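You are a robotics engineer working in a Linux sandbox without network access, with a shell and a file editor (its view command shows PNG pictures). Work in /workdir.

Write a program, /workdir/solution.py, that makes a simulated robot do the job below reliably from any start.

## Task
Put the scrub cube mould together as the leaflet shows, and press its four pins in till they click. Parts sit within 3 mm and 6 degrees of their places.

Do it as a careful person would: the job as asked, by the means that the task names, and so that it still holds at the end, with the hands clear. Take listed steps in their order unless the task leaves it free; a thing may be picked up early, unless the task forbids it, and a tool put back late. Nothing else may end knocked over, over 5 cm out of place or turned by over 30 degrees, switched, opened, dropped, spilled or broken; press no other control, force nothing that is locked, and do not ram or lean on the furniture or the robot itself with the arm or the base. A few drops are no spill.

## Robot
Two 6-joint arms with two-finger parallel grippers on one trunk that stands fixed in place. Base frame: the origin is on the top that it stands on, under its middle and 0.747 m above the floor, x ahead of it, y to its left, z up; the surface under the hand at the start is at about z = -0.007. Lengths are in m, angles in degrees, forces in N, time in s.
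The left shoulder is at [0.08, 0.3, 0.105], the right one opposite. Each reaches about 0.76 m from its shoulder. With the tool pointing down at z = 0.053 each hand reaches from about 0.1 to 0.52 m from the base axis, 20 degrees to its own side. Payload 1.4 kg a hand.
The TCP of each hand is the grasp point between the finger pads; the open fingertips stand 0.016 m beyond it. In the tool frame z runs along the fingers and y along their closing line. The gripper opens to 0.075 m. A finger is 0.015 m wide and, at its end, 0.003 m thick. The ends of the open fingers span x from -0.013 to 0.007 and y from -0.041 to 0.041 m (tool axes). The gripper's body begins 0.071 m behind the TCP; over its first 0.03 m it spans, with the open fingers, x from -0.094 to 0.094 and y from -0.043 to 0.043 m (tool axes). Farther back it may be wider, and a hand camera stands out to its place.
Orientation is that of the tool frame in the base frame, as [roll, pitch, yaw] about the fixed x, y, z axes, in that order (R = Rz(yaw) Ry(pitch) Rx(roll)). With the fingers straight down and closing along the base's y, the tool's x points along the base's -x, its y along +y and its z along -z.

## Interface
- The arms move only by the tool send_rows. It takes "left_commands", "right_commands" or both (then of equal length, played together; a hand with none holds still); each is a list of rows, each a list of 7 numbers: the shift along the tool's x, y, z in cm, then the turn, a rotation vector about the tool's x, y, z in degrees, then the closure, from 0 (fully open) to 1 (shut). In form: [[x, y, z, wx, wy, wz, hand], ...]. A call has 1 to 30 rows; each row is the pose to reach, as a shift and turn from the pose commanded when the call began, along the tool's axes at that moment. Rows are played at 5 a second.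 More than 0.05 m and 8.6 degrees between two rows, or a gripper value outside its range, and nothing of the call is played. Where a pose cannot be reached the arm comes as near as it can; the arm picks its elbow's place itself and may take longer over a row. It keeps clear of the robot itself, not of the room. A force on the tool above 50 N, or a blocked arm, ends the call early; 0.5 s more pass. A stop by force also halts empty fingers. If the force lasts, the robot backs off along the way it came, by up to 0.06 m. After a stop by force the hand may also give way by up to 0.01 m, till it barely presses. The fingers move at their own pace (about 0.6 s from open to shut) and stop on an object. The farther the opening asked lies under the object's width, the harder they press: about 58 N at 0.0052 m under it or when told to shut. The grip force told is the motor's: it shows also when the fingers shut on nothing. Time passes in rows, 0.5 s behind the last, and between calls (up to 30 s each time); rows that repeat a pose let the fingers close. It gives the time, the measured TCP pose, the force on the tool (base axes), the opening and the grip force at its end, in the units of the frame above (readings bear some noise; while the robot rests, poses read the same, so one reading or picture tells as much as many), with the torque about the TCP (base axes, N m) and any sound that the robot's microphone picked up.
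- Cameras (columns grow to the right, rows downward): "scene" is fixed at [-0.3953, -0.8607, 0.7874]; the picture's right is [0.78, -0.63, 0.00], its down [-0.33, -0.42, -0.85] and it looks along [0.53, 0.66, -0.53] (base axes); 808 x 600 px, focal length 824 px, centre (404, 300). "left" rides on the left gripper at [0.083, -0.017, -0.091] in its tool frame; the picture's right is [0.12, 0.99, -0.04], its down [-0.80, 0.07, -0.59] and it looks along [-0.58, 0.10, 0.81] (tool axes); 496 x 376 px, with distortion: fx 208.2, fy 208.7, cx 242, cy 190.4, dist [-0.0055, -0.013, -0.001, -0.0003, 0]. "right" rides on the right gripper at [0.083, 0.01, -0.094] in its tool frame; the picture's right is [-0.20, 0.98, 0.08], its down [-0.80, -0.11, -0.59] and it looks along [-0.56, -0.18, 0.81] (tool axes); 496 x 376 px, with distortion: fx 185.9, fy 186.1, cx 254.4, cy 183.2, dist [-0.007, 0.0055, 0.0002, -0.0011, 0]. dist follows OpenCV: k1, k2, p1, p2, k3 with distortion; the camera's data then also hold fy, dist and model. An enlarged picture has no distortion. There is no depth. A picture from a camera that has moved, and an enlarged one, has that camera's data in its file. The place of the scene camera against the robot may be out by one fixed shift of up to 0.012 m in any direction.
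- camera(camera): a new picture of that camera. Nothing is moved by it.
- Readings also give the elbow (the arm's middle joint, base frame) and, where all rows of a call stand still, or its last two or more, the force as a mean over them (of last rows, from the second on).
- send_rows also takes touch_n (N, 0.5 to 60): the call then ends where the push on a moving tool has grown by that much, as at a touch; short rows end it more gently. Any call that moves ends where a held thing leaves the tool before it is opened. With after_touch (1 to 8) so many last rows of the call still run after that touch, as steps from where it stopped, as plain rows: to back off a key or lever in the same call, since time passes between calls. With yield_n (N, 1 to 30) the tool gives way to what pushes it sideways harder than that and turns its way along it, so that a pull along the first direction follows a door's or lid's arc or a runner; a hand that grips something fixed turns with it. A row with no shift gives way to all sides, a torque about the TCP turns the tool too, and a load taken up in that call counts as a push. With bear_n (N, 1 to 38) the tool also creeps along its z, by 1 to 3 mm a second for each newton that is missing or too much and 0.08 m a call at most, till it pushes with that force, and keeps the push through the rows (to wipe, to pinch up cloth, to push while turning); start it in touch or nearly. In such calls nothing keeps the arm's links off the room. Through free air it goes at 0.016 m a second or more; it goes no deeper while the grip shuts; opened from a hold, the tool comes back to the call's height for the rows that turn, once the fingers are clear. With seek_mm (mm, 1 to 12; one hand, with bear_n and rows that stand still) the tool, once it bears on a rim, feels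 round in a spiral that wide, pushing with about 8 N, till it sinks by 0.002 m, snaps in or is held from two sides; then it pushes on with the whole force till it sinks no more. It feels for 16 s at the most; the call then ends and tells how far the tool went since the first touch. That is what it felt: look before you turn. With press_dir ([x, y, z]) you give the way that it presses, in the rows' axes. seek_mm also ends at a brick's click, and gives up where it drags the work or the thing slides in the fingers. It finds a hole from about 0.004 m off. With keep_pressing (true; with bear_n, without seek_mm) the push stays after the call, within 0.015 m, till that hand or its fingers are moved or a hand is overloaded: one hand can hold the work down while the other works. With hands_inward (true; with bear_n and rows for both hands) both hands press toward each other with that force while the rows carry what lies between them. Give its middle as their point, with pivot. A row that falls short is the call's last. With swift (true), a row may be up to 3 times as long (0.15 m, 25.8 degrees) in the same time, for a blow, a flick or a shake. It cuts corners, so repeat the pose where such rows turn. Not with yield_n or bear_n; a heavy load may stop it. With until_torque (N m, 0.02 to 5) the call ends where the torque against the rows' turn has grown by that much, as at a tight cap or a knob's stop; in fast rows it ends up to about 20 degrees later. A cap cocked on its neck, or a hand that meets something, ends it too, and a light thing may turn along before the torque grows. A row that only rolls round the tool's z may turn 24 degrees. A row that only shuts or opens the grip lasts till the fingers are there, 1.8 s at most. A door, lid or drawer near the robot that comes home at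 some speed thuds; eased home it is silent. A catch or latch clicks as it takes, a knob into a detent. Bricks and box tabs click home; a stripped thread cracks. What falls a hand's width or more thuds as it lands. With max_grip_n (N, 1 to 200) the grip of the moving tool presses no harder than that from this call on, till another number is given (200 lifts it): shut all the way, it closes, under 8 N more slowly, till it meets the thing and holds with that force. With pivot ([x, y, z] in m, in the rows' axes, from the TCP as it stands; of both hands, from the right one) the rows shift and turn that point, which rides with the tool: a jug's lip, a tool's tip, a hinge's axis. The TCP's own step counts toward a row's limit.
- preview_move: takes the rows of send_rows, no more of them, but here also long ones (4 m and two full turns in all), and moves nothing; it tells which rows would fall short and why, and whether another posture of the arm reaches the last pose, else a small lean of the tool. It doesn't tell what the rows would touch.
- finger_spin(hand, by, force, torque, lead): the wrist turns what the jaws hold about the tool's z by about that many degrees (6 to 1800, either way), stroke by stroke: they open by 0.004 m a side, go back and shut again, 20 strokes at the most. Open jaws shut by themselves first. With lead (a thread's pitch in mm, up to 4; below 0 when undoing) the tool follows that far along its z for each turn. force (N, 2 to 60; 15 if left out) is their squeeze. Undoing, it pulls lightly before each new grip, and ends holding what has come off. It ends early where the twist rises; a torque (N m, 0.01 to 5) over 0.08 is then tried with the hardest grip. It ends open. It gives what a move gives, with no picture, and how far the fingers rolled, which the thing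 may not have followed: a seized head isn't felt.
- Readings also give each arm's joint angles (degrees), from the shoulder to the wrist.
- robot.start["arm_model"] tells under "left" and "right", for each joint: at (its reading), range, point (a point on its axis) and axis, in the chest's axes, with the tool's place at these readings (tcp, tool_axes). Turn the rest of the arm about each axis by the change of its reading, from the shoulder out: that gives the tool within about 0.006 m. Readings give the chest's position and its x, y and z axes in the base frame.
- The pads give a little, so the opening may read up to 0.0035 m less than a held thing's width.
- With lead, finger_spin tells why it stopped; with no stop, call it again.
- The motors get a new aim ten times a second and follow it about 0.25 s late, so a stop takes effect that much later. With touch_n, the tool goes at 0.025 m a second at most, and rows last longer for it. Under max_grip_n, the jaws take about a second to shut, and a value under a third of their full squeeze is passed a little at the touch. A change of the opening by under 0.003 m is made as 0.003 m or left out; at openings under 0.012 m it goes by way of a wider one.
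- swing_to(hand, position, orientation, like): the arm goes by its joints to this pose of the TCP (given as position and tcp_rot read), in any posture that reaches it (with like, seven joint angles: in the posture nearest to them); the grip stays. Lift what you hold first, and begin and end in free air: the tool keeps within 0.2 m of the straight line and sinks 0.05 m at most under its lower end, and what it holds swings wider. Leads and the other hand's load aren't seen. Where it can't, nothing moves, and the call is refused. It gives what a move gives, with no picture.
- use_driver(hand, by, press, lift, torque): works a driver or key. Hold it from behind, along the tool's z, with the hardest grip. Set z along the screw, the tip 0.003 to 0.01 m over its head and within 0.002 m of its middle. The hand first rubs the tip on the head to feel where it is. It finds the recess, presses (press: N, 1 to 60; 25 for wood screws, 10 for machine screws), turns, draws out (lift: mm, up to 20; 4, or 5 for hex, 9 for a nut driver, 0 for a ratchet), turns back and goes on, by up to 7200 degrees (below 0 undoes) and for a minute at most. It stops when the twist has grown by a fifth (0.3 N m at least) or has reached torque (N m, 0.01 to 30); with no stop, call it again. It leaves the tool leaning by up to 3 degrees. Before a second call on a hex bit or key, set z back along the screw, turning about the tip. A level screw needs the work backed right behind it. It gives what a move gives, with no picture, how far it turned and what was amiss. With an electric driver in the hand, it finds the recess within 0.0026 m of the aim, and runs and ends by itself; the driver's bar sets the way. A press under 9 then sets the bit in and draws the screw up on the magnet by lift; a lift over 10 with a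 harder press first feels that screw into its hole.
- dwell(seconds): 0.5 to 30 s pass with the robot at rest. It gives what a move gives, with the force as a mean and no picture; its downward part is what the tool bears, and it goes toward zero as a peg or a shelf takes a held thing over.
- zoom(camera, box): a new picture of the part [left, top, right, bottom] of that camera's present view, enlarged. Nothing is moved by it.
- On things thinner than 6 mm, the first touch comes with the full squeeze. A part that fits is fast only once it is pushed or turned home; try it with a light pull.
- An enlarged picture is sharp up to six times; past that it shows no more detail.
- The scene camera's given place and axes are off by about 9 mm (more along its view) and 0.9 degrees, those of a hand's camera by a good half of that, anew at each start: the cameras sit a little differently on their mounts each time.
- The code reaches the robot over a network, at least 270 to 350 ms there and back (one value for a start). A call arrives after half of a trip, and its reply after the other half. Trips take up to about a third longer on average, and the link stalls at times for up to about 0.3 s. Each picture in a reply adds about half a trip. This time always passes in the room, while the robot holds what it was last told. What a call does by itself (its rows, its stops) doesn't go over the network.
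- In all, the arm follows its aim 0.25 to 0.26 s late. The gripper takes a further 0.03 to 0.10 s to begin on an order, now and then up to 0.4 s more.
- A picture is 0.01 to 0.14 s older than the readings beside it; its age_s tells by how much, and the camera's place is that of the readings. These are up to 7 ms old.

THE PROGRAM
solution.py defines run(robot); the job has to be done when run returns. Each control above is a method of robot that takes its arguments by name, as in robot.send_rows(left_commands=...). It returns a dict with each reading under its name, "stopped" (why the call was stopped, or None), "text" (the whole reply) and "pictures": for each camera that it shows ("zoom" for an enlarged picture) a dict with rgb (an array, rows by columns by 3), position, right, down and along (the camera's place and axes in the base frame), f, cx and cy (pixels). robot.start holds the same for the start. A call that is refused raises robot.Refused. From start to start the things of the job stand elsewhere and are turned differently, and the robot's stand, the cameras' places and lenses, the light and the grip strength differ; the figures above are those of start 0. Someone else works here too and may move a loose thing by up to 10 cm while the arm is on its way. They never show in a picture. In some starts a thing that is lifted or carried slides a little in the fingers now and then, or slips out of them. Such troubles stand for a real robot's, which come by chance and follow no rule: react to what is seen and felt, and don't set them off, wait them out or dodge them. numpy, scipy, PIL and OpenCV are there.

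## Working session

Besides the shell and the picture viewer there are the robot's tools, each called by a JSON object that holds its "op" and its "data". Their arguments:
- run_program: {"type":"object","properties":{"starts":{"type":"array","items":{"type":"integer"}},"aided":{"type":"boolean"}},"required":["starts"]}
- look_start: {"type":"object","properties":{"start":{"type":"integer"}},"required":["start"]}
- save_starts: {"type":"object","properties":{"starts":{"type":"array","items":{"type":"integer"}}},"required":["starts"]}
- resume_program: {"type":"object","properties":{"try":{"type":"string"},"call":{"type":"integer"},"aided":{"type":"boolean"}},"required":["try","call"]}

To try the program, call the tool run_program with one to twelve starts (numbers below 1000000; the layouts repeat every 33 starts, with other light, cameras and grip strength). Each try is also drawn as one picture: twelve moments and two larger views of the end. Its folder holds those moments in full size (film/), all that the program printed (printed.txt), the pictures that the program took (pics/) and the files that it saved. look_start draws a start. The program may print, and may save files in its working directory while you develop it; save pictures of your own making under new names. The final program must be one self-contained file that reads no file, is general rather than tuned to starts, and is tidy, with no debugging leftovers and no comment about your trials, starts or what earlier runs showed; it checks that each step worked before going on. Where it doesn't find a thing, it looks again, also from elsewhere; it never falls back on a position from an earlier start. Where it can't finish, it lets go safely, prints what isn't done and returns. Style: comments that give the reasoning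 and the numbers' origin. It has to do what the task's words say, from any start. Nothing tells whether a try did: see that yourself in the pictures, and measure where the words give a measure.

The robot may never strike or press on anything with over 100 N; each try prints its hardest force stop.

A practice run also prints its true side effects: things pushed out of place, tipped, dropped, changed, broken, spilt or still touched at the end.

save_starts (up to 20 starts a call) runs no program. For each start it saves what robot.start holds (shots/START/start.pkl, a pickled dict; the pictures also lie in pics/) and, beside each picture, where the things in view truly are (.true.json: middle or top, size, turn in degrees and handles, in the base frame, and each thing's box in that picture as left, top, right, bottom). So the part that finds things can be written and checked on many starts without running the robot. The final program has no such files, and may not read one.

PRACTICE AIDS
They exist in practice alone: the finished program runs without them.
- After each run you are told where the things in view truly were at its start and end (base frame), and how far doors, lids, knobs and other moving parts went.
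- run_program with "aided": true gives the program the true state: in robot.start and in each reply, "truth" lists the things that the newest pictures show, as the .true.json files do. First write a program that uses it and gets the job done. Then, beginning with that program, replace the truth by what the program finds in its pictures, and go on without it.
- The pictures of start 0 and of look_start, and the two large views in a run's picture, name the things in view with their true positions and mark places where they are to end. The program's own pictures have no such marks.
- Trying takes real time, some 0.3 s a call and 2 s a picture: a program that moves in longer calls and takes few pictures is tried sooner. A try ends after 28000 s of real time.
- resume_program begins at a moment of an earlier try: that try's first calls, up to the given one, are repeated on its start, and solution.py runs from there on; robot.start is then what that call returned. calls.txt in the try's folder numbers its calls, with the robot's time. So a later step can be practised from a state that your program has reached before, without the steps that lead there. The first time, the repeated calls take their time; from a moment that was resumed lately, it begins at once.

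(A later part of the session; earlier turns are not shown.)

```bash
cd /workdir && cat src/g_bench.py src/h_plan.py
```

```text
# ---------------------------------------------------------------- the bench

PARKED = np.array([-75, -20, 100, 70, 90, 0]) * DEG  # either arm, swung out to its own side with the hand raised
TALLEST = 0.075  # nothing of the kit stands higher above the table


def facing(pose, like):
    """Of the two poses that look the same for a part with two like ends, the one nearer to another."""
    return pose if pose[:3, X] @ like[:3, X] > 0 else pose @ turn(Z, math.pi)


def tray_side(name):
    return 1 if PLATES[name][4] else -1


class Bench:
    """The two arms, and what their cameras have told of the things on the table."""

    def __init__(self, robot):
        self.arms = [Arm(robot, "left"), Arm(robot, "right")]
        self.table, self.base, self.unit, self.shapes = 0.0, None, MM, {}
        self.built = []  # the mould so far, in the base's frame
        self.unchecked = False  # whether its last part has yet to be found home
        self.loose = []  # the parts seen elsewhere, in the robot's frame
        self.tray, self.tray_home = [], None
        self.handing = False  # whether both arms are at work, to hand a plate over
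        self.random = np.random.default_rng(0)

    def mould(self):
        return [Part(shape, self.base @ pose) for shape, pose in self.built]

    def others(self, without=None):
        return [part for part in self.mould() + self.loose + self.tray if part is not without]

    def on_base(self, part):
        return np.all(np.abs(apply(inv(self.base), part.pose[:3, 3])[:2]) < np.array(BASE_HALF) * self.unit)

    def loose_parts(self, name):
        return [part for part in self.loose if part.shape.name == name]

    def forget(self, part):
        self.loose = [other for other in self.loose if other is not part]

    def other(self, arm):
        return self.arms[arm is self.arms[0]]

    def other_hand(self, arm):
        """In a handover, the other hand and then what it holds; at other times that is parked out of the way."""
        other = self.other(arm)
        load = [] if other.held is None else [Part(other.held, other.pose @ other.hold)]
        return [Part(hand_shape(), other.pose), *load] if self.handing else []

    def boxes(self, arm, without=None, high=False):
        """All that the arm has to keep clear of; with high, it stays above whatever may stand on the table."""
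        boxes = [*FIXTURES, (self.other(arm).shoulder, *TURRET), (self.other(arm).links(self.other(arm).joints)[1], *BOOM),
                 *[(each.shoulder, *FOOT) for each in self.arms],
                 (shift(), (-1, -1, -1), (1, 1, self.table + TALLEST * high))]
        return boxes + hulls_of(self.others(without))

    def arm_for(self, point):
        return self.arms[int(point[Y] < 0)]

    def park(self, arm):
        if np.abs(arm.joints - PARKED).max() > 10 * DEG:
            arm.follow(route(arm, PARKED, self.boxes(arm, high=True) + hulls_of(self.other_hand(arm))))

    def travel(self, arm, posture, high=False, opening=None):
        """Bring one arm to a posture, the other out of its way first."""
        if opening is not None:
            arm.opening = opening
        if not self.handing:
            self.park(self.other(arm))
        arm.follow(route(arm, posture, self.boxes(arm, high=high) + hulls_of(self.other_hand(arm))))

    def view(self, arm, target, distances, merit=lambda postures, sights: -sights[:, Z]):
        """Go to look at the target, as steeply as may be unless another merit is given."""
        postures, sights = viewpoints(arm, target, distances, self.boxes(arm, high=True) + hulls_of(self.other_hand(arm)))
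        self.travel(arm, postures[np.argmax(merit(postures, sights) - 0.01 * norm(postures - arm.joints))], high=True)

    def calibrate(self, arm, hint):
        """Look at the bare base from seven sides, to learn how this arm errs. Gives the base's pose and scale."""
        shape, targets = base_shape(1.0), itertools.cycle([hint, (0.29, 0.1, 0), (0.29, -0.1, 0), (0.29, 0.3, 0)])
        base, pictures, sightings, visited = None, [], [], []

        def novelty(postures, sights):
            return norm((postures[:, None] - visited) * (1, 1, 1, 1, 1, 0.5)).min(1) - 3 * sights[:, Z]

        for _ in range(20):
            try:
                if base is None:
                    self.view(arm, next(targets), [0.32])
                else:
                    self.view(arm, base[:3, 3], (0.24, 0.28, 0.32), novelty)
            except Setback:
                base = None
                continue
            picture = arm.look()
            pictures.append(picture)
            visited.append(arm.joints)
            base = find_base(picture, shape, BASE_HEIGHT * MM)
            if base is None:
                dbg("no base")
                continue
            base = facing(base, turn(Z, -90 * DEG))
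            sightings.append((arm.joints_for(arm.reading), inv(picture.pose) @ base))
            tips = find_fingertips(arm, pictures) if len(sightings) >= 7 else None
            if tips is None:
                continue
            fitted, scale, worst = calibrate(arm, sightings, tips, shift(*base[:2, 3], 0.014) @ turn(Z, yaw_of(base)))
            dbg("calib", arm.hand, fitted[:3, 3] / MM, round(yaw_of(fitted) / DEG, 1), "scale %.4f worst %.1f" % (scale, worst), arm.joint_errors / DEG)
            keep("calib", hand=arm.hand, base=fitted, scale=scale, je=arm.joint_errors, me=arm.mount_error, sightings=sightings, tips=tips)
            if worst < 7:
                # The base is white, which tells this camera's colour cast.
                spots = picture.project(apply(base, grid(np.linspace(-0.09, 0.09, 10), (-0.04, 0, 0.04), [0]).T))
                arm.gains, arm.calibrated = 215 / np.median(sample(picture.rgb, spots[picture.shows(spots)]), 0), True
                return fitted, scale
            # The sightings disagree, so the base has been moved between them.
            sightings = sightings[3:]
        raise Setback(f"the {arm.hand} camera doesn't find the base")

    def set_up(self):
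        left, right = self.arms
        by_right, right_scale = self.calibrate(right, (0.29, 0.05, 0))
        by_left, left_scale = self.calibrate(left, by_right[:3, 3])
        # Each arm's foot stands some millimetres from where it is said to; both are to tell of one frame.
        self.base = by_left
        if norm(gap(by_left, by_right)[:3]) < 0.035:
            self.base = nudged(by_left, gap(by_left, by_right) / 2)
            left.restand(self.base @ inv(by_left))
            right.restand(self.base @ inv(by_right))
        scale = (left_scale + right_scale) / 2
        self.unit, self.table = scale * MM, self.base[Z, 3] - BASE_HEIGHT * scale * MM
        self.shapes = {"pin": pin_shape(scale), **{name: plate_shape(name, scale) for name in PLATES}}
        self.built = [Part(base_shape(scale), np.eye(4))]

    def outlooks(self, side):
        """Yield pictures of the table from one place after another, beginning on this side of the base (1 is left)."""
        spots = grid(np.arange(TABLE[0][X], TABLE[1][X], 0.015), np.arange(TABLE[0][Y], TABLE[1][Y], 0.015), [self.table]).T
        # The trays stand about 0.27 m beside the base. A place grows less likely each time that a picture shows it.
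        distances = norm(spots[:, :2] - self.base[:2, 3] - (0, side * 0.27))
        odds = np.exp(-distances / 0.15) * np.where(distances < 0.15, 3, 1)

        def merit(postures, sights):
            shown = arm.would_see(postures, spots) @ odds
            return shown / (shown.max() + 1e-12) - sights[:, Z]

        for _ in range(16):
            target = spots[odds.argmax()] + self.random.normal(size=3) * (0.01, 0.01, 0)
            arm = self.arm_for(target)
            try:
                self.view(arm, target, (0.3, 0.33), merit)
            except Setback:
                odds[norm(spots - target) < 0.06] /= 5
                continue
            odds[arm.would_see(arm.joints, spots)] /= 5
            yield arm.look()

    def survey(self, wanted):
        """Look for standing plates until as many of each kind are known as wanted says."""
        found, parts, floor = [], [], self.table + TRAY[2] * self.unit
        self.loose = [part for part in self.loose if part.shape.name not in wanted]

        def scan(picture):
            """Note the plates of which both ends show, and give those of which that has yet to be."""
            seen = [sighting for name in wanted for sighting in find_plates(picture, self.shapes[name], floor, self.others())
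                    if not self.on_base(sighting[1])]
            found.extend((score, part) for score, part in seen if picture.shows(picture.project(beyond_ends(part, 0.005))).all())
            return [part for _, part in seen if not any(same_place(other.pose, part.pose) for _, other in found)]

        for picture in itertools.islice(self.outlooks(tray_side(next(iter(wanted)))), 6):
            if glimpsed := scan(picture):
                ends = np.concatenate([beyond_ends(part, 0.015) for part in glimpsed])
                arm = self.arm_for(ends.mean(0))
                with contextlib.suppress(Setback):
                    self.view(arm, ends.mean(0), (0.24, 0.28), lambda postures, sights: arm.would_see(postures, ends).mean(1) - sights[:, Z])
                    scan(arm.look())
            parts = []
            for _, part in sorted(found, key=lambda sighting: -sighting[0]):
                if not any(same_place(other.pose, part.pose) for other in parts):
                    parts.append(part)
            if all(sum(part.shape.name == name for part in parts) >= count for name, count in wanted.items()):
                break
        self.loose += parts

    def examine_plate(self, arm, shape, middle):
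        """Look from both its sides at a plate that has its middle near this pose, and give it as it lies."""
        points, pictures = apply(middle @ centred(shape).pose, shape.points[::25]), []
        for side in np.outer((-1, 1), unit(np.cross(middle[:3, X], (0, 0, 1)))):
            self.view(arm, middle[:3, 3], (0.2, 0.24, 0.28),
                      lambda postures, sights: np.minimum(sights @ side, 0.4) - sights[:, Z] + arm.would_see(postures, points).mean(1))
            pictures.append(arm.look())
        pose = find_fallen(pictures, shape, middle[Z, 3], self.others() + self.other_hand(arm)[:1])
        if pose is None:
            raise Setback(f"the {shape.name} can't be made out")
        return Part(shape, pose)

    def survey_fallen(self, name, count):
        """Look for plates that lie anyhow, first between their tray and the mould, until this many loose ones are known."""
        shape, outlooks = self.shapes[name], self.outlooks(tray_side(name) / 2)
        while len(self.loose_parts(name)) < count and (picture := next(outlooks, None)):
            for middle in fallen_guesses(picture, shape, self.table + 0.03, self.others())[:1]:
                with contextlib.suppress(Setback):
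                    self.loose.append(self.examine_plate(self.arm_for(middle[:3, 3]), shape, middle))

    def place_tray(self):
        """The long plates stand in the slots of their tray, which tells where its rim and rack are."""
        poses = [facing(part.pose, turn(Z, -90 * DEG)) for part in self.loose_parts("side wall") + self.loose_parts("long divider")]
        poses.sort(key=lambda pose: pose[X, 3])
        if len(poses) == len(TRAY_SLOTS):
            middles = [apply(pose, (0, -slot * self.unit, 0)) for pose, slot in zip(poses, TRAY_SLOTS)]
            pose = shift(*np.median(middles, 0)[:2], self.table) @ turn(Z, np.median([yaw_of(pose) for pose in poses]))
            self.tray, self.tray_home = [Part(tray_shape(self.unit / MM), pose)], pose[:3, 3].copy()
            # Till the pins have been looked for, the rack is taken to be full.
            racked = pose @ frame(origin=grid(RACK_HOLES, [RACK[0]], [RACK[3] + HEAD_HALF]).T * self.unit)
            self.loose = [part for part in self.loose if part.shape.name != "pin"] + [Part(self.shapes["pin"], pin) for pin in racked]

    def see_tray(self, picture):
        """The tray's pose by this picture, and the length of its outline that was found there."""
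        tray, others = self.tray[0], self.others(self.tray[0])
        pose, share = fit_near([picture], [Part(tray.shape, np.eye(4))], tray.pose, (15, 15, 1.5, 0.3, 0.3, 5), 15, others)
        return pose, share * len(Outline(picture, tray.shape, pose, others).uv) * 2.5 * self.unit

    def find_mould(self):
        """Look where the mould is now."""
        x, y = self.base[:2, 3]
        for dx, dy in [(0, 0), (0, 0.08), (0, -0.08), (-0.06, 0), (0.06, 0)]:
            arm = min(self.arms, key=lambda arm: abs(arm.shoulder[Y, 3] - y - dy) + 0.3 * (arm.held is not None))
            try:
                self.view(arm, (x + dx, y + dy, self.table), (0.3, 0.33))
            except Setback:
                continue
            picture = arm.look()
            guesses = [self.base, *(facing(pose, self.base) for pose in base_guesses(picture, self.built[0].shape, self.base[Z, 3]))]
            for shape, seat in [part for part in self.built if part.shape.name in PLATES][-1:]:
                plates = find_plates(picture, shape, (self.base @ seat)[Z, 3], [], 0)
                guesses += [facing(plate.pose, self.base @ seat) @ inv(seat) for _, plate in plates]
            fits = [fit([picture], self.built, guess, (8, 8, 3, 0.5, 0.5, 3), 8) for guess in guesses]
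            pose, share = max(fits, key=lambda result: result[1])
            dbg("find mould", gap(self.base, pose) / np.repeat([MM, DEG], 3), np.array([f[1] for f in fits]))
            if share > 0.65:
                self.base = pose
                return
        raise Setback("the mould can't be found")

    def hidden_share(self, arm, points, sights):
        """For each direction of sight, the share of the points that known things hide."""
        eyes, ends = (points - 0.1 * sights[:, None]).reshape(-1, 3), np.tile(points, (len(sights), 1))
        hidden = [blocked(apply(inv(pose), eyes), apply(inv(pose), ends), np.array([box])) for pose, *box in self.boxes(arm)]
        return np.any(hidden, 0).reshape(len(sights), -1).mean(1)

    def examine_pins(self, near):
        """Look closely from two sides at what seems to be a pin, and note the pins that are there."""
        arm, pictures = self.arm_for(near), []
        patch = grid(*(near[:2, None] + np.linspace(-0.012, 0.012, 4)), [self.table + 0.012]).T

        def merit(postures, sights):
            apart = sum(np.arccos(np.clip(sights @ unit(near - picture.pose[:3, 3]), math.cos(40 * DEG), 1)) for picture in pictures)
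            return apart - sights[:, Z] - self.hidden_share(arm, patch, sights)

        for _ in range(2):
            self.view(arm, near, (0.2, 0.24, 0.28), merit)
            pictures.append(arm.look(near + grid(*[(-0.03, 0.03)] * 3).T))
        for pose in find_pins(pictures, self.shapes["pin"], near, self.table, [part for part in self.others() if part.shape.name != "pin"]):
            if np.all(norm(self.known_pins() - pose[:3, 3]) > 0.012):
                self.loose.append(Part(self.shapes["pin"], pose))

    def known_pins(self):
        return np.reshape([part.pose[:3, 3] for part in self.others() if part.shape.name == "pin"], (-1, 3))

    def survey_pins(self, count):
        """Look for pins until this many loose ones are known."""
        self.loose = [part for part in self.loose if part.shape.name != "pin"]
        for picture in self.outlooks(1):
            # Half of its outline tells the tray's place to about 5 mm.
            (shape, known), (pose, length) = self.tray[0], self.see_tray(picture)
            if length > 0.45 and norm(apply(pose, shape.points) - apply(known, shape.points)).max() > 0.01:
                dbg("TRAY moved", gap(known, pose) / np.repeat([MM, DEG], 3))
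                known[:] = shift(*pose[:2, 3], self.table) @ turn(Z, yaw_of(pose))
            for spot in red_spots(picture):
                eye, ray = picture.pose[:3, 3], picture.ray(spot)
                near = eye + ray * (self.table + 0.025 - eye[Z]) / min(ray[Z], -0.01)
                if on_table(near) and np.all(norm(np.cross(self.known_pins() - eye, ray)) > 0.014):
                    with contextlib.suppress(Setback):
                        self.examine_pins(near)
            if len(self.loose_parts("pin")) >= count:
                return


# ---------------------------------------------------------------- choosing grips

LIFT = 0.05  # the straight way up from a grip or a seat: it takes a plate's foot above the others' tops
GAPE = 0.011  # by how much the open fingers are wider than the part
PINCH = shift(-1.5 * MM, 0, -10.5 * MM)  # a pin lies this near the fingers' ends, which keeps them off the table
# Merits are 0 at best; 1 is about the worth of a millimetre of room beside a finger.
LAST_RESORT = -20


class Grips(NamedTuple):
    poses: np.ndarray  # of the tool, in the part's frame
    merits: np.ndarray
    width: float
    opening: float
    offset: np.ndarray = np.eye(4)  # of the open hand; the shutting fingers draw the part into line


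class Move(NamedTuple):
    merit: float
    arm: Arm
    part: Part
    grip: np.ndarray
    kind: Grips  # None for a push
    goal: np.ndarray


def likenesses(shape):
    """The turns about its z after which a part looks as before."""
    return turn(Z, np.arange(0, 360, 10 if shape.name == "pin" else 180) * DEG)


def setting_grips(shape):
    """The grips with which a part can be set in: the best are in its middle and from straight above."""
    if shape.name == "pin":
        along, lean = grid((0, 5 * shape.unit), np.r_[-70:-44:4, -40:41:10, 46:71:4] * DEG)
        poses = shift(z=along) @ pointing_down(0, lean) @ PINCH
    else:
        # Cross parts are held between the long plates, where the tapering fingers can't go as deep.
        depth = 0.023 if PLATES[shape.name][4] else 0.016
        along, lean = grid(np.arange(-60, 61, 4) * shape.unit, np.arange(-40, 41, 10) * DEG)
        poses = shift(along, 0, shape.height - depth) @ pointing_down(0, lean) @ shift(z=-FINGERTIP)
    return Grips(poses, -np.abs(along) / 0.02 - np.abs(lean) / (20 * DEG), shape.thickness, shape.thickness + GAPE)


def carrying_grips(shape):
    """The grips that only carry a lying pin: by its head or, where it lies against something, by its shaft or its ends."""
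    along, lean, back = grid((0, -8, 8), np.r_[-135:-44:15, 45:136:15], (0, 2.5))
    head = Grips(shift(z=along * shape.unit) @ pointing_down(0, lean * DEG) @ PINCH @ shift(z=-back * MM),
                 -np.abs(along) / 10 - np.abs(np.abs(lean) - 90) / 20 - 1.5 * back, shape.thickness, shape.thickness + GAPE)
    # The fingers' slanting backs must lean away from the head.
    lean, width = np.r_[-140:-109:15, 60:136:15], 2 * SHAFT_RADIUS * shape.unit
    shaft = Grips(shift(z=-27 * shape.unit) @ pointing_down(0, lean * DEG) @ PINCH @ shift(z=-2 * MM),
                  -5 - np.abs(np.abs(lean) - 90) / 20, width, width + 0.009)
    top, tip, back = HEAD_HALF * shape.unit, PIN_TIP * shape.unit, shift(z=-2 * MM)
    ends = Grips(shift(z=(top + tip) / 2) @ turn(X, np.array([-90, 90]) * DEG) @ PINCH @ back, np.full(2, -7.0), top - tip, top - tip + GAPE)
    return [head, shaft, ends,
            *(grips._replace(merits=grips.merits - 3, offset=shift(y=side * 3 * MM)) for grips in (head, shaft) for side in (-1, 1)),
            *(shaft._replace(merits=shaft.merits - 3, opening=0.024, offset=turn(Z, side * 30 * DEG)) for side in (-1, 1))]


def edge_grips(shape):
    """The grips across a lying plate, between its notches, with the fingertips about level with its lower face."""
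    places = (-62, -20, 20, 62) if PLATES[shape.name][4] else (-41, 0, 41)
    along, beyond, heading, lean = grid(places, (-1, 3), (0, math.pi), np.arange(-30, 31, 15) * DEG)
    poses = (shift(along * shape.unit, shape.thickness / 2 + beyond * MM, shape.height / 2) @ turn(X, 90 * DEG)
             @ pointing_down(heading, lean) @ shift(z=-FINGERTIP))
    return Grips(poses, (beyond - 3) / 2 - np.abs(along) / 20 - np.abs(lean) / (10 * DEG), shape.height, shape.height + GAPE)


def clear_of(arm, shape, edge_grip):
    """For each likeness of a plate and each setting grip, whether it is clear of another hand that has this grip."""
    grips, hand = setting_grips(shape), hulls_of([Part(hand_shape(), edge_grip)])
    return room_for_hand(arm, likenesses(shape)[:, None] @ grips.poses, grips.opening, hand) > 3 * MM


def way_up(poses):
    """The steepest way up on which the pads slide over what lies between them; straight back if they lie about level."""
    up = (0, 0, 1) - poses[..., :3, Y] * poses[..., Z, Y, None]
    return unit(np.where(up[..., Z:] > 0.15, up, -poses[..., :3, Z]))


def raised(poses, distance):
    return frame(origin=np.expand_dims(distance, -1) * way_up(poses)) @ poses


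def shunned(arm, poses):
    """The merit that each tool pose loses for being near those at which the arm has failed."""
    apart = [inv(failure) @ poses for failure in arm.failures]
    return sum(12 * ((norm(a[..., :3, 3]) < 0.012) & (np.trace(a, 0, -2, -1) > 2 + 2 * math.cos(20 * DEG))) for a in apart)


def ease(arm, poses, opening, boxes, lift=LIFT):
    """For each tool pose, the merit of bringing the open hand straight down to it; -inf if that can't be done."""
    low, high = arm.joints_for(poses), arm.joints_for(raised(poses, lift))
    slack, room = np.minimum(arm.slack(low), arm.slack(high)), np.full(poses.shape[:-2], FAR)
    askew = np.abs(poses[..., Z, Y])
    good = (slack > SLACK) & (askew < math.sin(52 * DEG)) & (poses[..., Z, Z] < -0.3)
    # Just above the grip, so that the nearness of the floor to the fingertips doesn't hide that of other things.
    for height, width in ((2.5 * MM, opening), (2.5 * MM, max(opening - GAPE, 0)), (lift / 4, opening), (lift, opening)):
        room[good] = np.minimum(room[good], clearance(arm, arm.joints_for(raised(poses[good], height)), width, boxes))
        good &= room > -4 * MM
    # Places are known only to some millimetres and the soft arms do no harm by a graze, so an overlap may be tried.
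    cramp = np.interp(room / MM, (-4, -1, 1, 5), (2 * LAST_RESORT, LAST_RESORT, -4, 0))
    # An arm that is nearly stretched follows its commands badly.
    stretch = np.minimum(high[..., 2] / DEG - 50, 0) / 8
    return np.where(good, cramp + np.minimum(slack / DEG - 8, 0) / 3 + stretch - 5 * askew - shunned(arm, poses), -np.inf)


def easiest(arm, shape, poses, grips, opening, boxes):
    """For each grip, the best ease with a part at one of these poses or their likenesses, and that pose."""
    poses = (np.array(poses)[:, None] @ likenesses(shape)).reshape(-1, 4, 4)
    eases = ease(arm, poses[:, None] @ grips, opening, boxes)
    return eases.max(0), poses[eases.argmax(0)]
```

```bash
cd /workdir && cat src/b_shapes.py src/e_room.py
```

```text
# ---------------------------------------------------------------- the kit

# Sizes in mm of a kit of scale 1, measured on enlarged pictures; a kit's own scale is found at run time.
# Base: origin in the middle of its top, x along the grooves. Plate: origin in the middle of its foot, x along it.
BASE_HALF = (108.4, 105.4)
BASE_HEIGHT = 18.0
GROOVE_DEPTH = 10.0
CHAMFER = 1.1
GROOVES = [(-63.3, 10.7), (-20.1, 4.7), (20.1, 4.7), (63.3, 10.7)]  # middle, width
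GROOVE_HALF_LENGTH = 99.0
HOLE = (83.4, 88.4)
HOLE_RADIUS = 4.4
NOTCH_DEPTH = 18.3
LEAD_IN = (1.6, 4.0)
UP_NOTCHES = [(-83.4, 11.4), (-40.2, 5.4), (0.0, 5.4), (40.2, 5.4), (83.4, 11.4)]
DOWN_NOTCHES = [(-63.3, 11.2), (-20.1, 5.2), (20.1, 5.2), (63.3, 11.2)]
EAR = (101.4, 10.0, 10.0)  # outer end, half width, height
# Pin: origin in the middle of its head, z toward the head's top. Profiles are given as (radius, z).
HEAD_RADIUS, HEAD_HALF, SHAFT_RADIUS, PIN_TIP = 9.03, 15.6, 4.0, -35.6
PIN_HEAD = [(7.7, -HEAD_HALF), (HEAD_RADIUS, -13.8), (HEAD_RADIUS, 12.4), (7.1, HEAD_HALF)]
PIN_SHAFT = [(2.5, PIN_TIP), (SHAFT_RADIUS, -32.6), (SHAFT_RADIUS, -HEAD_HALF)]
PIN_PROUD = 10.0  # how far above its place a pin rests before it is pressed
TRAY = (116.5, 118.5, 5.0, 10.0)  # half length, half width, heights of the floor and the rim
TRAY_SLOTS = (-40.0, 3.0, 46.0, 89.0)
RACK = (-88.0, 96.0, 11.0, 29.0)  # middle, half length, half width, top
RACK_HOLES = (-75.0, -25.0, 25.0, 75.0)
# In the leaflet's order: colour, half length, thickness, height, whether the notches open upward, whether it has ears.
PLATES = {"side wall": ("purple", 98.4, 10.0, 46.2, True, False), "long divider": ("green", 98.4, 4.0, 46.2, True, False),
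          "end wall": ("blue", 75.3, 10.0, 36.2, False, True), "cross divider": ("yellow", 75.3, 4.0, 36.2, False, False)}


class Shape:
    """Points along a part's edges, each with the two faces that meet there; boxes that fill it; hulls that hold it."""

    def __init__(self, name, colour, scale):
        self.name, self.colour, self.unit = name, colour, scale * MM
        self.rows, self.boxes, self.hulls = [], [], []

    def edge(self, a, b, n1, n2, convex=True, spacing=2.5):
        a, b, n1, n2 = (np.array(v, float) for v in (a, b, n1, n2))
        n1, n2, along = unit(n1), unit(n2), unit(b - a)
        sign = -1.0 if convex else 1.0
        into1, into2 = sign * unit(n2 - n1 * (n1 @ n2)), sign * unit(n1 - n2 * (n1 @ n2))
        count = max(1, round(norm(b - a) / spacing))
        for k in range(count):
            self.rows.append([(a + (b - a) * (k + 0.5) / count) * self.unit, along, n1, n2, into1, into2])

    def prism(self, outline, half):
        """A plate with this anticlockwise x-z outline, from y = -half to half."""
        outline = np.array(outline, float)
        steps = np.roll(outline, -1, 0) - outline
        normals = [(dz, 0, -dx) for dx, dz in steps]
        for i, (x, z) in enumerate(outline):
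            x2, z2 = outline[i] + steps[i]
            for side in (-1, 1):
                self.edge((x, side * half, z), (x2, side * half, z2), normals[i], (0, side, 0))
            convex = steps[i - 1][0] * steps[i][1] > steps[i - 1][1] * steps[i][0]
            self.edge((x, 0.7 - half, z), (x, half - 0.7, z), normals[i - 1], normals[i], convex, 1.0)

    def mouth(self, corners, top, spacing=2.5):
        """A chamfered opening in a top face; corners run anticlockwise round its bore."""
        for a, b in zip(corners, np.roll(corners, -1, 0)):
            inward = unit([a[1] - b[1], b[0] - a[0], 0])
            slope = inward + (0, 0, 1)
            self.edge((*a, top - CHAMFER), (*b, top - CHAMFER), slope, inward, True, spacing)
            self.edge((*a, top) - CHAMFER * inward, (*b, top) - CHAMFER * inward, (0, 0, 1), slope, True, spacing)

    def hole(self, x, y, top):
        turn = np.linspace(0, 2 * np.pi, 20, endpoint=False)
        self.mouth(np.c_[x + HOLE_RADIUS * np.cos(turn), y + HOLE_RADIUS * np.sin(turn)], top)

    def finish(self):
        self.points, self.along, self.n1, self.n2, self.into1, self.into2 = np.reshape(self.rows, (-1, 6, 3)).swapaxes(0, 1)
        self.boxes, self.hulls = (np.reshape(boxes, (-1, 2, 3)) * self.unit for boxes in (self.boxes, self.hulls))
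        return self


def base_shape(scale):
    shape = Shape("base", "white", scale)
    a, b = BASE_HALF
    for side in (-1, 1):
        shape.edge((-a, side * b, 0), (a, side * b, 0), (0, 0, 1), (0, side, 0))
        shape.edge((side * a, -b, 0), (side * a, b, 0), (0, 0, 1), (side, 0, 0))
        for other in (-1, 1):
            shape.hole(side * HOLE[0], other * HOLE[1], 0)
    for y, width in GROOVES:
        shape.mouth(np.array([(-1, -1), (1, -1), (1, 1), (-1, 1)]) * (GROOVE_HALF_LENGTH, width / 2) + (0, y), 0, 3.5)
    shape.boxes.append([(-a, -b, -BASE_HEIGHT), (a, b, -CHAMFER)])
    shape.hulls.append([(-a, -b, -BASE_HEIGHT), (a, b, 0)])
    return shape.finish()


def plate_shape(name, scale):
    colour, half_length, thickness, height, notches_up, ears = PLATES[name]
    shape = Shape(name, colour, scale)
    half = thickness / 2
    outline, left = [(-half_length, 0)], -half_length
    boxes = [(-half_length, half_length, NOTCH_DEPTH, height)]
    for x, width in UP_NOTCHES if notches_up else DOWN_NOTCHES:
        a, b = x - width / 2, x + width / 2
        outline += [(a - LEAD_IN[0], 0), (a, LEAD_IN[1]), (a, NOTCH_DEPTH), (b, NOTCH_DEPTH), (b, LEAD_IN[1]), (b + LEAD_IN[0], 0)]
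        boxes += [(left, a, LEAD_IN[1], NOTCH_DEPTH + 1), (left + LEAD_IN[0], a - LEAD_IN[0], 0, NOTCH_DEPTH)]
        left = b
    boxes += [(left, half_length, LEAD_IN[1], NOTCH_DEPTH + 1), (left + LEAD_IN[0], half_length, 0, NOTCH_DEPTH)]
    outline += [(half_length, 0), (half_length, height), (-half_length, height)]
    if notches_up:
        outline = [(x, height - z) for x, z in outline[::-1]]
        boxes = [(a, b, height - top, height - foot) for a, b, foot, top in boxes]
    shape.prism(outline, half)
    shape.boxes = [[(a, -half, foot), (b, half, top)] for a, b, foot, top in boxes]
    shape.hulls.append([(-half_length, -half, 0), (half_length, half, height)])
    if ears:
        for a, b in ((-EAR[0], -half_length), (half_length, EAR[0])):
            shape.prism([(a, 0), (b, 0), (b, EAR[2]), (a, EAR[2])], EAR[1])
            shape.hole(math.copysign(HOLE[1], a), 0, EAR[2])
            shape.boxes.append([(a, -EAR[1], 0), (b, EAR[1], EAR[2] - CHAMFER)])
            shape.hulls.append([(a, -EAR[1], 0), (b, EAR[1], EAR[2])])
    shape.half_length, shape.thickness, shape.height = np.array([half_length, thickness, height]) * shape.unit
    return shape.finish()


def pin_shape(scale):
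    shape = Shape("pin", "red", scale)
    for profile in (PIN_HEAD, PIN_SHAFT):
        rim = [(r, 0, z) for r, z in profile]
        normals = [(0, 0, -1), *[(dz, 0, -dr) for dr, dz in np.diff(profile, axis=0)], (0, 0, 1)]
        for angle in np.arange(0, 360, 10) * DEG:
            here, following = (apply(turn(Z, angle + step * DEG), rim) for step in (0, 10))
            before, after = (apply(turn(Z, angle + step * DEG), normals) for step in (-5, 5))
            for i in range(len(rim) - (profile is PIN_SHAFT)):
                shape.edge(here[i], following[i], after[i], after[i + 1], spacing=0.7)
            for i in range(1, len(rim)):
                shape.edge(here[i - 1], here[i], before[i], after[i], spacing=0.7)
    shape.boxes += [[(-x, -y, -14), (x, y, 12.4)] for x, y in ((6.2, 6.2), (8, 3.5), (3.5, 8))]
    shape.hulls += [[(-r, -r, foot), (r, r, HEAD_HALF)] for r, foot in ((8.5, -HEAD_HALF), (SHAFT_RADIUS, PIN_TIP))]
    shape.thickness = 2 * HEAD_RADIUS * shape.unit
    return shape.finish()


def tray_shape(scale):
    """The tray of the long plates, with its rim, their holders and the pins' rack; x runs along the plates."""
    shape = Shape("tray", "grey", scale)
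    a, b, floor, rim = TRAY
    for side, (z, up) in itertools.product((-1, 1), ((0, -1), (rim, 1))):
        shape.edge((10 - a, side * b, z), (a - 10, side * b, z), (0, 0, up), (0, side, 0))
        shape.edge((side * a, 10 - b, z), (side * a, b - 10, z), (0, 0, up), (side, 0, 0))
    shape.hulls = [[(-a, -b, 0), (a, b, floor)], [(-RACK[1], RACK[0] - RACK[2], 0), (RACK[1], RACK[0] + RACK[2], RACK[3])],
                   [(-a, -b, 0), (a, 4 - b, rim)], [(-a, b - 4, 0), (a, b, rim)],
                   [(-a, -b, 0), (4 - a, b, rim)], [(a - 4, -b, 0), (a, b, rim)]]
    shape.hulls += [[(x - 7, y - 8, 0), (x + 7, y + 8, 18)] for x in (-42, 42) for y in TRAY_SLOTS]
    shape.boxes = shape.hulls[1:2]
    return shape.finish()


def fingertips_shape(width):
    """The ends of the two fingers as their own camera sees them, in the tool's frame."""
    shape = Shape("fingertips", "black", 1.0)
    for side in (-1, 1):
        y = side * width / 2 / MM
        shape.edge((7, y + side * 3.2, 14.5), (7, y + side * 6.8, -6), (1, 0, 0), (0, side, 0.15), spacing=1.5)
        shape.edge((7, y + side, 16), (7, y + side * 2, 16), (1, 0, 0), (0, 0, 1), spacing=0.2)
        shape.edge((5, y, 15.5), (-3, y, 15.5), (0, -side, 0), (0, 0, 1), spacing=1.0)
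        shape.edge((-6.3, y, 13), (-21.7, y, -6), (0, -side, 0), (-1, 0, 1), spacing=1.7)
    return shape.finish()


def hand_shape():
    """Boxes round a hand and its wrist, in the tool's frame, with 10 mm to spare for the arms' disagreement."""
    shape = Shape("hand", None, 1.0)
    shape.boxes = shape.hulls = [[(-35, -40, -12), (17, 40, 26)], [(-65, -48, -35), (17, 48, -12)],
                                 [(-102, -60, -130), (21, 60, -35)], [(-10, -55, -300), (116, 55, -60)]]
    return shape.finish()


class Part(NamedTuple):
    shape: Shape
    pose: np.ndarray


def hulls_of(parts):
    return [(part.pose, low, high) for part in parts for low, high in part.shape.hulls]


# ---------------------------------------------------------------- keeping clear

FAR = 0.03  # clearances beyond this aren't told apart
SLACK = 2 * DEG  # kept from the joints' ends, for corrections
# Spheres round the arm's links (link, x, y, z, radius), from pictures of the robot and from where preview_move has
# the hand meet the arm. The first five make up the upper arm.
LINK_SPHERES = [(1, 0, 0, 0, 0.045), *[(1, 0, 0, z, 0.033) for z in (0.05, 0.1, 0.15, 0.2)], (2, 0.17, 0, 0.06, 0.04),
                (3, 0, 0, 0, 0.048), (3, 0.068, 0, -0.074, 0.042), (4, 0, 0, 0, 0.04), (5, 0, 0, -0.055, 0.036)]
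FOOT = ((-0.04, -0.11, -0.2), (0.04, 0.11, -0.04))  # an arm's foot, about its shoulder
TURRET = ((-0.055, -0.055, -0.2), (0.055, 0.055, 0.06))  # what turns on the foot
BOOM = ((-0.055, -0.065, -0.04), (0.055, 0.065, 0.3))  # what the other arm is kept out of round an upper arm
# Boxes (pose, low corner, high corner) that hold the room's fittings however the robot stands: the post between the
# arms, the higher table on the left, whatever is behind the robot, and the leaflet with the things beside it.
FIXTURES = [(shift(), (-0.3, -0.055, -0.1), (0.055, 0.055, 1.0)), (shift(), (-1, 0.53, -0.1), (0.16, 1, 0.17)),
            (shift(), (-1, -1, -0.1), (-0.22, 1, 1.0)), (shift(x=0.47) @ turn(Y, 25 * DEG), (0, -1, -0.1), (0.5, 1, 0.6))]


def gripper_spheres(arm, width):
    """Spheres (x, y, z, radius) that fill the fingers, the gripper's body and the camera, in the tool's frame."""
    spheres = [(x, y, -77, 17) for x in (-78, -54, -30, -6) for y in (-28, 0, 28)]
    for side, z in itertools.product((-1, 1), (15, 12, 9, 6, 3, 0, -4, -8, -13, -19, -27, -37, -50)):
        front, back, thickness = finger_section(z)
        r = thickness / 2
        spheres += [(x, side * (width / 2 / MM + r), z, r)
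                    for x in np.linspace(back + r, front - r, 1 + math.ceil((front - back - 2 * r) / max(4.5, 2.5 * r)))]
    camera = arm.mount[:3, 3] / MM
    spheres += [(*(camera - 8 * arm.mount[:3, Z]), 23), (50, camera[Y] / 2, -112, 18), (15, 0, -112, 18)]
    spheres = np.array(spheres) * MM
    # The fingertips are steered to their place; the rest is the less sure the farther it lies, by the tool's tilt of 2 degrees.
    spheres[:, 3] += 0.04 * norm(spheres[:, :3] - TIPS)
    return spheres


def arm_spheres(arm, joints, width, load=np.zeros((0, 4))):
    """Centres (posture, sphere, xyz) and radii of the spheres round the arm and its load, the arm's own first."""
    links, at_tool = arm.links(joints), np.r_[gripper_spheres(arm, width), load]
    centres = [apply(links[sphere[0]], [sphere[1:4]]) for sphere in LINK_SPHERES] + [apply(links[-1], at_tool[:, :3])]
    return np.concatenate(centres, 1), np.r_[[sphere[4] for sphere in LINK_SPHERES], at_tool[:, 3]]


def room_round(centres, radii, boxes):
    """For each row of spheres, its least distance to the boxes."""
    distances = np.full(centres.shape[:-1], FAR)
    radii = np.broadcast_to(radii, distances.shape)
    bottoms = centres[..., Z] - radii - FAR
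    for pose, low, high in boxes:
        near = bottoms < apply(pose, grid(*zip(low, high)).T)[:, Z].max()
        local = apply(inv(pose), centres[near])
        beyond = np.maximum(low - local, local - high)
        signed = norm(np.maximum(beyond, 0)) + np.minimum(beyond.max(1), 0)
        distances[near] = np.minimum(distances[near], signed - radii[near])
    return distances.min(-1, initial=FAR)


def room_for_hand(arm, poses, width, boxes):
    spheres = gripper_spheres(arm, width)
    return room_round(apply(poses, spheres[:, :3]), spheres[:, 3], boxes)


def clearance(arm, joints, width, boxes, load=np.zeros((0, 4))):
    """For each posture, the least distance of the arm, from its forearm on, and its load to the boxes and the upper arm."""
    rooms = []
    # The robot refuses a posture in which the arm would meet itself by its readings, whatever the truth.
    for posture, margin in ((joints - arm.joint_errors, 3 * MM), (joints, 0)):
        centres, radii = arm_spheres(arm, posture, width, load)
        rooms += [(norm(centres[:, 5:] - centres[:, k, None]) - radii[5:]).min(1) - radii[k] - margin for k in range(5)]
    return np.min([*rooms, room_round(centres[:, 5:], radii[5:], boxes)], 0)


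def load_of(arm):
    return np.zeros((0, 4)) if arm.held is None else np.pad(apply(arm.hold, arm.held.points[::4]), ((0, 0), (0, 1)))


def route(arm, goal, boxes):
    """The corners of a clear way to the goal posture: the straight one, else the shortest of many detours."""
    if arm.slack(goal) < 0:
        raise Setback(f"the {arm.hand} arm doesn't reach")
    start, load = arm.joints, load_of(arm)
    ends = clearance(arm, np.array([start, goal]), arm.width, boxes, load)
    random = np.random.default_rng(0)
    ways = [[goal]]
    for size in np.linspace(4, 45, 400) * DEG:
        aside = size * random.normal(size=6) * (0.5, 1, 1, 1, 0.5, 0.5)
        first, last = np.sort(random.uniform(-0.3, 1.3, 2)).clip(0, 1)
        corners = [start + share * (goal - start) + aside for share in (first, last)]
        ways.append([*np.clip(corners, *(arm.limits + (SLACK, -SLACK)).T + arm.joint_errors), goal])
    for wanted, growth in ((0.02, 0.2), (0.008, 0.05)):
        for way in ways:
            postures = np.concatenate([arm.steps(a, b, 0.008, 3 * DEG) for a, b in zip([start] + way, way)])
            gone = 0.008 * growth * np.arange(len(postures))
            needed = np.minimum(wanted, np.minimum(ends[0] + gone, ends[1] + gone[::-1]) - 2 * MM)
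            if all(np.all(clearance(arm, postures[part], arm.width, boxes, load) > needed[part])
                   for part in (slice(0, None, 5), slice(None))):
                return way
    raise Setback(f"no clear way for the {arm.hand} arm")


def pointing_down(heading, lean=0.0, roll=0.0):
    """The tool's axes with its camera's side toward the heading; a lean swings the fingertips to that side."""
    return turn(Z, heading) @ turn(X, math.pi + roll) @ turn(Y, lean)


def viewpoints(arm, target, distances, boxes):
    """Clear postures that show the target, and the sight line from each."""
    heading, lean, roll, distance = grid(np.arange(0, 360, 15) * DEG, np.arange(-20, 51, 14) * DEG,
                                         np.arange(-28, 29, 14) * DEG, distances)
    postures, sights = np.zeros((0, 6)), np.zeros((0, 3))
    # In the tool's frame: beyond the fingertips is best; near the arm's own foot, beside or between them must do.
    for k, sight in enumerate(unit([(-0.27, 0, 1), (-0.47, 0, 1), (-0.5, 0.5, 1), (-0.5, -0.5, 1), (-1.0, 0, 1)])):
        if k >= 2 and len(postures) >= 20:
            break
        poses = shift(*target) @ pointing_down(heading, lean, roll) @ frame(origin=-arm.mount[:3, 3] - np.outer(distance, sight))
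        joints, lines = arm.joints_for(poses), poses[:, :3, :3] @ sight
        good = np.flatnonzero((arm.slack(joints) > 2 * SLACK) & (lines[:, Z] < -0.7))
        good = good[clearance(arm, joints[good], arm.width, boxes, load_of(arm)) > 0.02]
        postures, sights = np.r_[postures, joints[good]], np.r_[sights, lines[good]]
    if not len(postures):
        raise Setback(f"the {arm.hand} camera can't be brought to look there")
    return postures, sights
```

```bash
cd /workdir && cat pr.sh sumr.sh exp/e31.py; ./pr.sh 025_start11 60 330 'steer|shoved' | cut -c1-190
```

```text
#!/bin/bash
# pr.sh run from to [exclude regex]
cut -c1-190 runs/$1/printed.txt | sed 's/ *$//' | awk -F'[][]' -v a=$2 -v b=$3 '$2>=a && $2<=b' | grep -Ev "${4:-^$}" | sed -E 's/ +/ /g'
#!/bin/bash
for d in $(ls -d runs/$1_* | sort -V); do echo "== $d"; grep -E "SETBACK|STOP|CRASH|INJECT|OFFER|SHOVE|TRAY|Error|[Dd]one|slid |^wall |no base" $d/printed.txt | cut -c1-${2:-170} | sed 's/ *$//'; done


def run(robot):
    rng = np.random.default_rng(int(abs(robot.start["left_position"][0] + robot.start["right_position"][2] * 7) * 1e5))
    drops = set(rng.choice(9, 2, replace=False) + 1)

    class Faulty(Job):
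        def place(self, arm, seat):
            if len(self.built) in drops:
                drops.remove(len(self.built))
                self.park(self.other(arm))
                way = route(arm, arm.joints_for(shift(z=LIFT) @ self.base @ seat @ inv(arm.hold)), self.boxes(arm))
                way = np.concatenate([arm.steps(a, b) for a, b in zip([arm.joints] + way, way)])
                cmds = np.array([arm.reading_for(j) for j in (*way[:17], *[way[:17][-1]] * 3)])
                steps = twist(inv(arm.command) @ cmds)
                at = rng.integers(0, len(cmds) - 3)
                rows = np.c_[steps[:, :3] * 100, steps[:, 3:] / DEG, np.where(np.arange(len(cmds)) >= at, 0.8, 1)]
                arm.read(robot.send_rows(**{arm.hand + "_commands": rows.tolist()}))
                arm.command = None
                dbg("INJECTED DROP", arm.held.name, at, len(cmds))
                arm.set_opening(0.0)
                check_grip(arm)
            super().place(arm, seat)

        def next_step(self):
            return None if not drops and not self.unchecked and len(self.built) > last else super().next_step()

    last = max(drops) + (max(drops) in (1, 3, 5, 7, 8))
    job = Faulty(robot)
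    try:
        job.work()
        print("Done")
    except (Setback, robot.Refused) as setback:
        print(f"Not done, as {setback}. Not in place: {job.missing()}.")
    job.leave()
[60] SETBACK the side wall has slipped out of the fingers
[65] find mould [-1.28 0.55 -2.14 -0.02 0.07 0.16] [1. 1. 0.48 0.51]
[67] plate side wall [382.37 330.58 -7.91] 85.0 score 0.73 share 0.64
[67] plate long divider [298.02 346.22 -6.74] 84.7 score 0.95 share 0.93
[67] plate long divider [339.65 329.53 -7.74] 85.0 score 0.79 share 0.76
[69] plate side wall [381.61 329.11 -8.29] 85.0 score 0.67 share 0.70
[69] plate long divider [297.78 345.28 -7.71] 84.5 score 0.59 share 0.75
[69] plate long divider [339.63 328.63 -8.14] 84.6 score 0.55 share 0.75
[71] plate side wall [382.2 329.36 -8.77] 84.9 score 0.74 share 0.71
[71] plate long divider [298.04 345.21 -8.13] 84.3 score 0.87 share 0.73
[71] plate long divider [339.99 328.7 -8.28] 84.8 score 0.60 share 0.74
[73] plate side wall [381.63 329.04 -9.66] 84.9 score 0.65 share 0.61
[73] plate side wall [136.58 786.45 -4.98] 87.3 score 0.56 share 0.40
[73] plate long divider [297.07 344.83 -8.53] 84.6 score 0.64 share 0.72
[73] plate long divider [335.73 329.32 -5.86] 84.6 score 0.63 share 0.56
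[86] fallen side wall 0.92 [343.05 227.58 9.69] [ 0.01 -0.93 -0.35]
[86] MOVE side wall left -0.0 [382.2 329.36 -8.77] lean 0 w 10 [0. 0.] [ 0. -63.34 -10.01] [ 0. -0. -1.]
[89] refit [-1.39 0.95 0.31 0.01 0.43 0.28] 0.88
[91] refit [-0.94 -0.21 0.07 0.04 0.56 -0.05] 0.87
[92] straddle over 29 away 0.0 [-0.47 0.87 0.13] [ 0.4 -0.5 1.4]
[93] gripped 9.6 [-0.27 0.97 -0.87 0.34 -0.68 -0.1 ]
[95] held [-0.53 0.06 -0.15 0.3 0.45 -0.13] 0.78
[95] DELIVER -0.0
[98] held [-0.58 -0.02 -0.05 0.26 0.22 -0.06] 0.79
[98] mould [ 0.19 1.39 -0.1 -0.38 0.1 -0.32] 0.97
[100] held [-0.61 0.04 -0.09 0.25 0.16 -0.04] 0.79
[100] mould [-0.51 0.58 0.18 -0.02 -0.02 0.16] 0.97
[102] held [-0.61 0.06 -0.22 0.21 0.18 -0.06] 0.79
[102] mould [-0.66 0.4 -0.07 -0.03 0.02 0.11] 0.97
[104] held [-0.65 -0.01 -0.11 0.27 0.13 -0.02] 0.78
[104] mould [ 0.17 -0.02 -0.06 0.03 -0.02 0.04] 0.97
[106] held [-0.59 -0.01 0.14 0.22 0.35 0. ] 0.81
[106] mould [-0.11 -0.07 0.18 -0.03 0.01 0.01] 0.98
[108] held [-0.58 -0.03 0.11 0.3 0.47 -0.04] 0.81
[108] mould [-0.34 -0.22 0.09 -0.01 0.05 -0.03] 0.95
[111] held [-0.6 0.08 -0.12 0.05 0.33 -0.02] 0.80
[111] mould [ 0.69 -0.06 -0.16 0.1 -0.07 0. ] 0.99
[111] at [-0.92 0.05 0.34 -0.92 0.54 -0.65] [ 1. -3.5 5.5]
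[116] mould [ 1.31 0.6 -0.63 0.28 -0.35 -0.31] 0.90
[116] rises side wall [ 0.04 -0.17] 0.79
[116] SHOVE side wall left -57.0 [343.05 227.58 9.69] [223.52 238.12 9.69] [ 0.25 0.43 -0.87]
[118] refit [-1.7 0.88 -1.93 -0.19 -0.03 0.09] 0.77
[120] refit [-0.66 0.35 0.56 -0.12 0.14 0.47] 0.80
[122] straddle over 12 away 0.0 [ 1.36 -1.57 0.33] [ 1.8 -0.3 1. ]
[139] plate side wall [239.94 80.78 -8.37] 85.0 score 0.98 share 0.87
[139] plate long divider [297.44 346.6 -5.91] 84.9 score 0.95 share 0.94
[139] plate long divider [339.45 329.9 -7.66] 85.1 score 0.91 share 0.71
[141] plate long divider [298.99 345.42 -7.66] 84.1 score 0.51 share 0.74
[143] plate side wall [235.55 36.04 -5.33] 85.0 score 0.87 share 0.65
[143] plate long divider [298.88 345.1 -8.5 ] 84.4 score 0.81 share 0.78
[143] plate long divider [340.52 328.13 -9.24] 84.7 score 0.63 share 0.81
[147] plate long divider [298.38 345.46 -6.49] 84.5 score 0.96 share 0.81
[147] plate long divider [340.25 329.16 -7.58] 84.5 score 0.85 share 0.74
[159] fallen side wall 0.91 [239.16 235.1 9.99] [-0. -0.94 -0.35]
[159] SHOVE side wall left -56.1 [239.16 235.1 9.99] [209.27 237.65 9.99] [ 0. 0. -1.]
[161] refit [-2.37 -0. -1.38 -0.31 0.21 -0.05] 0.87
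[163] refit [ 0.4 0.28 -1.03 -0.21 -0.21 -0.62] 0.88
[166] straddle over 12 away 0.0 [ 0.27 -1.02 0.72] [-0.6 0.3 1.3]
[176] plate side wall [239.48 81.43 -7.38] 84.9 score 0.98 share 0.93
[176] plate long divider [297.42 346.21 -6.76] 84.8 score 0.96 share 0.95
[176] plate long divider [339.46 329.4 -8.12] 85.1 score 0.81 share 0.78
[178] plate long divider [297.29 345.84 -9.99] 84.5 score 0.67 share 0.80
[178] plate long divider [338.75 329.28 -10.99] 84.7 score 0.67 share 0.84
[182] plate long divider [297.74 344.9 -6.11] 84.5 score 0.80 share 0.73
[182] plate long divider [339.83 329.06 -8.38] 84.9 score 0.66 share 0.72
[186] plate side wall [238.18 81.27 -6.42] 83.5 score 0.74 share 0.86
[186] plate long divider [338.98 329.46 -7.75] 85.1 score 0.81 share 0.86
[186] plate long divider [296.67 346.19 -7.8 ] 85.1 score 0.65 share 0.77
[190] plate side wall [240.93 79.91 -6.16] 85.1 score 0.75 share 0.80
[200] fallen side wall 0.93 [219.69 236.65 9.18] [-0. -0.94 -0.35]
[200] MOVE side wall left -41.2 [219.69 236.65 9.18] lean 90 w 46 [0. 0.] [ -0. 63.34 -10.01] [-0. 0.35 -0.94]
[202] refit [ 1.15 1.53 -0.07 0.34 0.19 -0.02] 0.80
[204] refit [-0.16 0.28 0.31 0.18 -0.01 0.15] 0.85
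[207] straddle over 15 away 0.0 [ 1.88 -3.41 3.73] [-0.8 -2.9 8.6]
[210] gripped 45.8 [ 1.14 -3.19 1.59 -1.42 0.2 0. ]
[214] OFFER [200.39 4.96 113.44] 151 [ 37.1 -5.55 128.53 41.49 26.09 18.68]
[219] fallen side wall 0.86 [224.17 -92.04 108.95] [ 0.73 0.21 -0.65]
[219] SETBACK no arm can take the side wall from where it is
[230] find mould [ -6.43 -94.81 3.57 0.64 -0.27 14.06] [0.18 0.77 0.26 0.22]
[234] OFFER [200.22 -98.41 107.32] 135 [ 49.67 19.69 100.65 49.7 26.15 11.02]
[239] fallen side wall 0.81 [211.29 -82.34 117.66] [-0.13 -0.35 0.93]
[239] MOVE side wall right -9.1 [211.29 -82.34 117.66] lean 10 w 10 [0. 0.] [ 0. 63.34 -10.01] [ 0.03 0.35 -0.93]
[243] refit [-3.05 -1.02 -0.07 -0.03 -0.26 0.78] 0.71
[245] refit [ 0.46 -0.27 -0.99 -0.22 -0.05 -0.38] 0.75
[247] straddle over 30 away 0.0 [-0.28 0.01 -0.57] [2.9 2.1 3.5]
[248] gripped 9.6 [-0.45 0.2 -1.22 0.51 -0.09 0.2 ]
[253] held [-0.21 0.08 -0.79 0.09 -0.88 0.34] 0.73
[253] DELIVER -0.0
[255] held [-0.19 0.17 -0.87 0.02 -0.8 0.32] 0.80
[255] mould [-0.11 -1.14 0.02 -0.12 -0.39 -0.12] 0.51
[255] SETBACK the mould isn't where it was
[263] find mould [ 0.39 -1.29 -3.32 -0.38 0.02 -0.05] [0.57 0.57 0.37 0.24]
[265] find mould [ 0.46 0.04 -2.4 -0.37 0.09 0.05] [0.66 0.66 0.36 0.36]
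[266] held [-0.37 0.08 -0.69 0.1 -0.8 0.41] 0.79
[266] DELIVER -12.0
[271] held [-0.32 0.06 2.26 -0.19 -2.84 0.57] 0.78
[271] mould [-0.94 -2.06 2.22 0.01 -0.06 -0.02] 0.51
[271] SETBACK the mould isn't where it was
[279] find mould [-0.36 -1.21 -0.7 -0.16 -0.06 -0.2 ] [0.57 0.57 0.37 0.24]
[281] find mould [-0.3 0.07 -0.15 0.02 0. 0.01] [0.66 0.66 0.36 0.36]
[282] held [-0.59 -0. 3.19 -0. -2.18 0.52] 0.80
[282] DELIVER -24.0
[287] held [-0.38 0.08 2.29 -0.16 -2.63 0.59] 0.77
[287] mould [-0.63 -1.95 2.15 0.11 -0.09 -0. ] 0.49
[287] SETBACK the mould isn't where it was
[295] find mould [ 0.24 -1.25 -0.66 -0.23 0.01 -0.18] [0.57 0.57 0.37 0.31]
[297] find mould [ 0.11 -0.02 -0.21 -0.05 0.04 -0.01] [0.66 0.66 0.36 0.36]
[298] held [-0.46 0.07 5.69 -0. -2.59 0.71] 0.68
[298] slid [ 0.67 0.08 1.78 0.05 -8.8 0.41] 0.79
[298] DELIVER -36.0
[298] SETBACK the side wall can't be put down as it is held
[303] find mould [-0.04 -1.49 -0.29 -0.16 -0.1 -0.21] [0.57 0.57 0.37 0.31]
[305] find mould [-0.31 -0.25 0.18 0.04 -0.06 -0.03] [0.66 0.66 0.36 0.35]
[306] held [ 0.12 0.05 -0.32 0.02 -0.23 0.41] 0.79
[306] DELIVER -36.0
[306] SETBACK the side wall can't be put down as it is held
[311] find mould [ 0.67 -1.01 -0.55 -0.14 0.01 -0.14] [0.57 0.57 0.37 0.32]
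[313] find mould [ 0.28 0.03 -0.22 0.01 0.01 0.02] [0.66 0.66 0.36 0.36]
[314] held [ 0.12 0.1 -0.26 0.02 -0.15 0.4 ] 0.79
[314] DELIVER -36.0
[314] SETBACK the side wall can't be put down as it is held
[319] find mould [-0.09 -1.38 -0.34 -0.23 -0.07 -0.2 ] [0.57 0.57 0.38 0.32]
[321] find mould [ 0.34 0.09 0.23 -0.05 -0.03 0.03] [0.66 0.66 0.36 0.36]
[322] held [ 0.1 0.1 -0.21 0.02 -0.13 0.38] 0.80
[322] DELIVER -36.0
[322] SETBACK the side wall can't be put down as it is held
[327] find mould [-0.24 -1.42 -0.9 -0.06 -0.02 -0.19] [0.57 0.57 0.37 0.25]
[329] find mould [-0.34 0.02 0.14 0. -0.03 -0.02] [0.66 0.66 0.36 0.36]
[330] held [ 0.06 0.1 -0.14 0.01 -0.04 0.39] 0.79
[330] DELIVER -36.0
[330] SETBACK the side wall can't be put down as it is held
```

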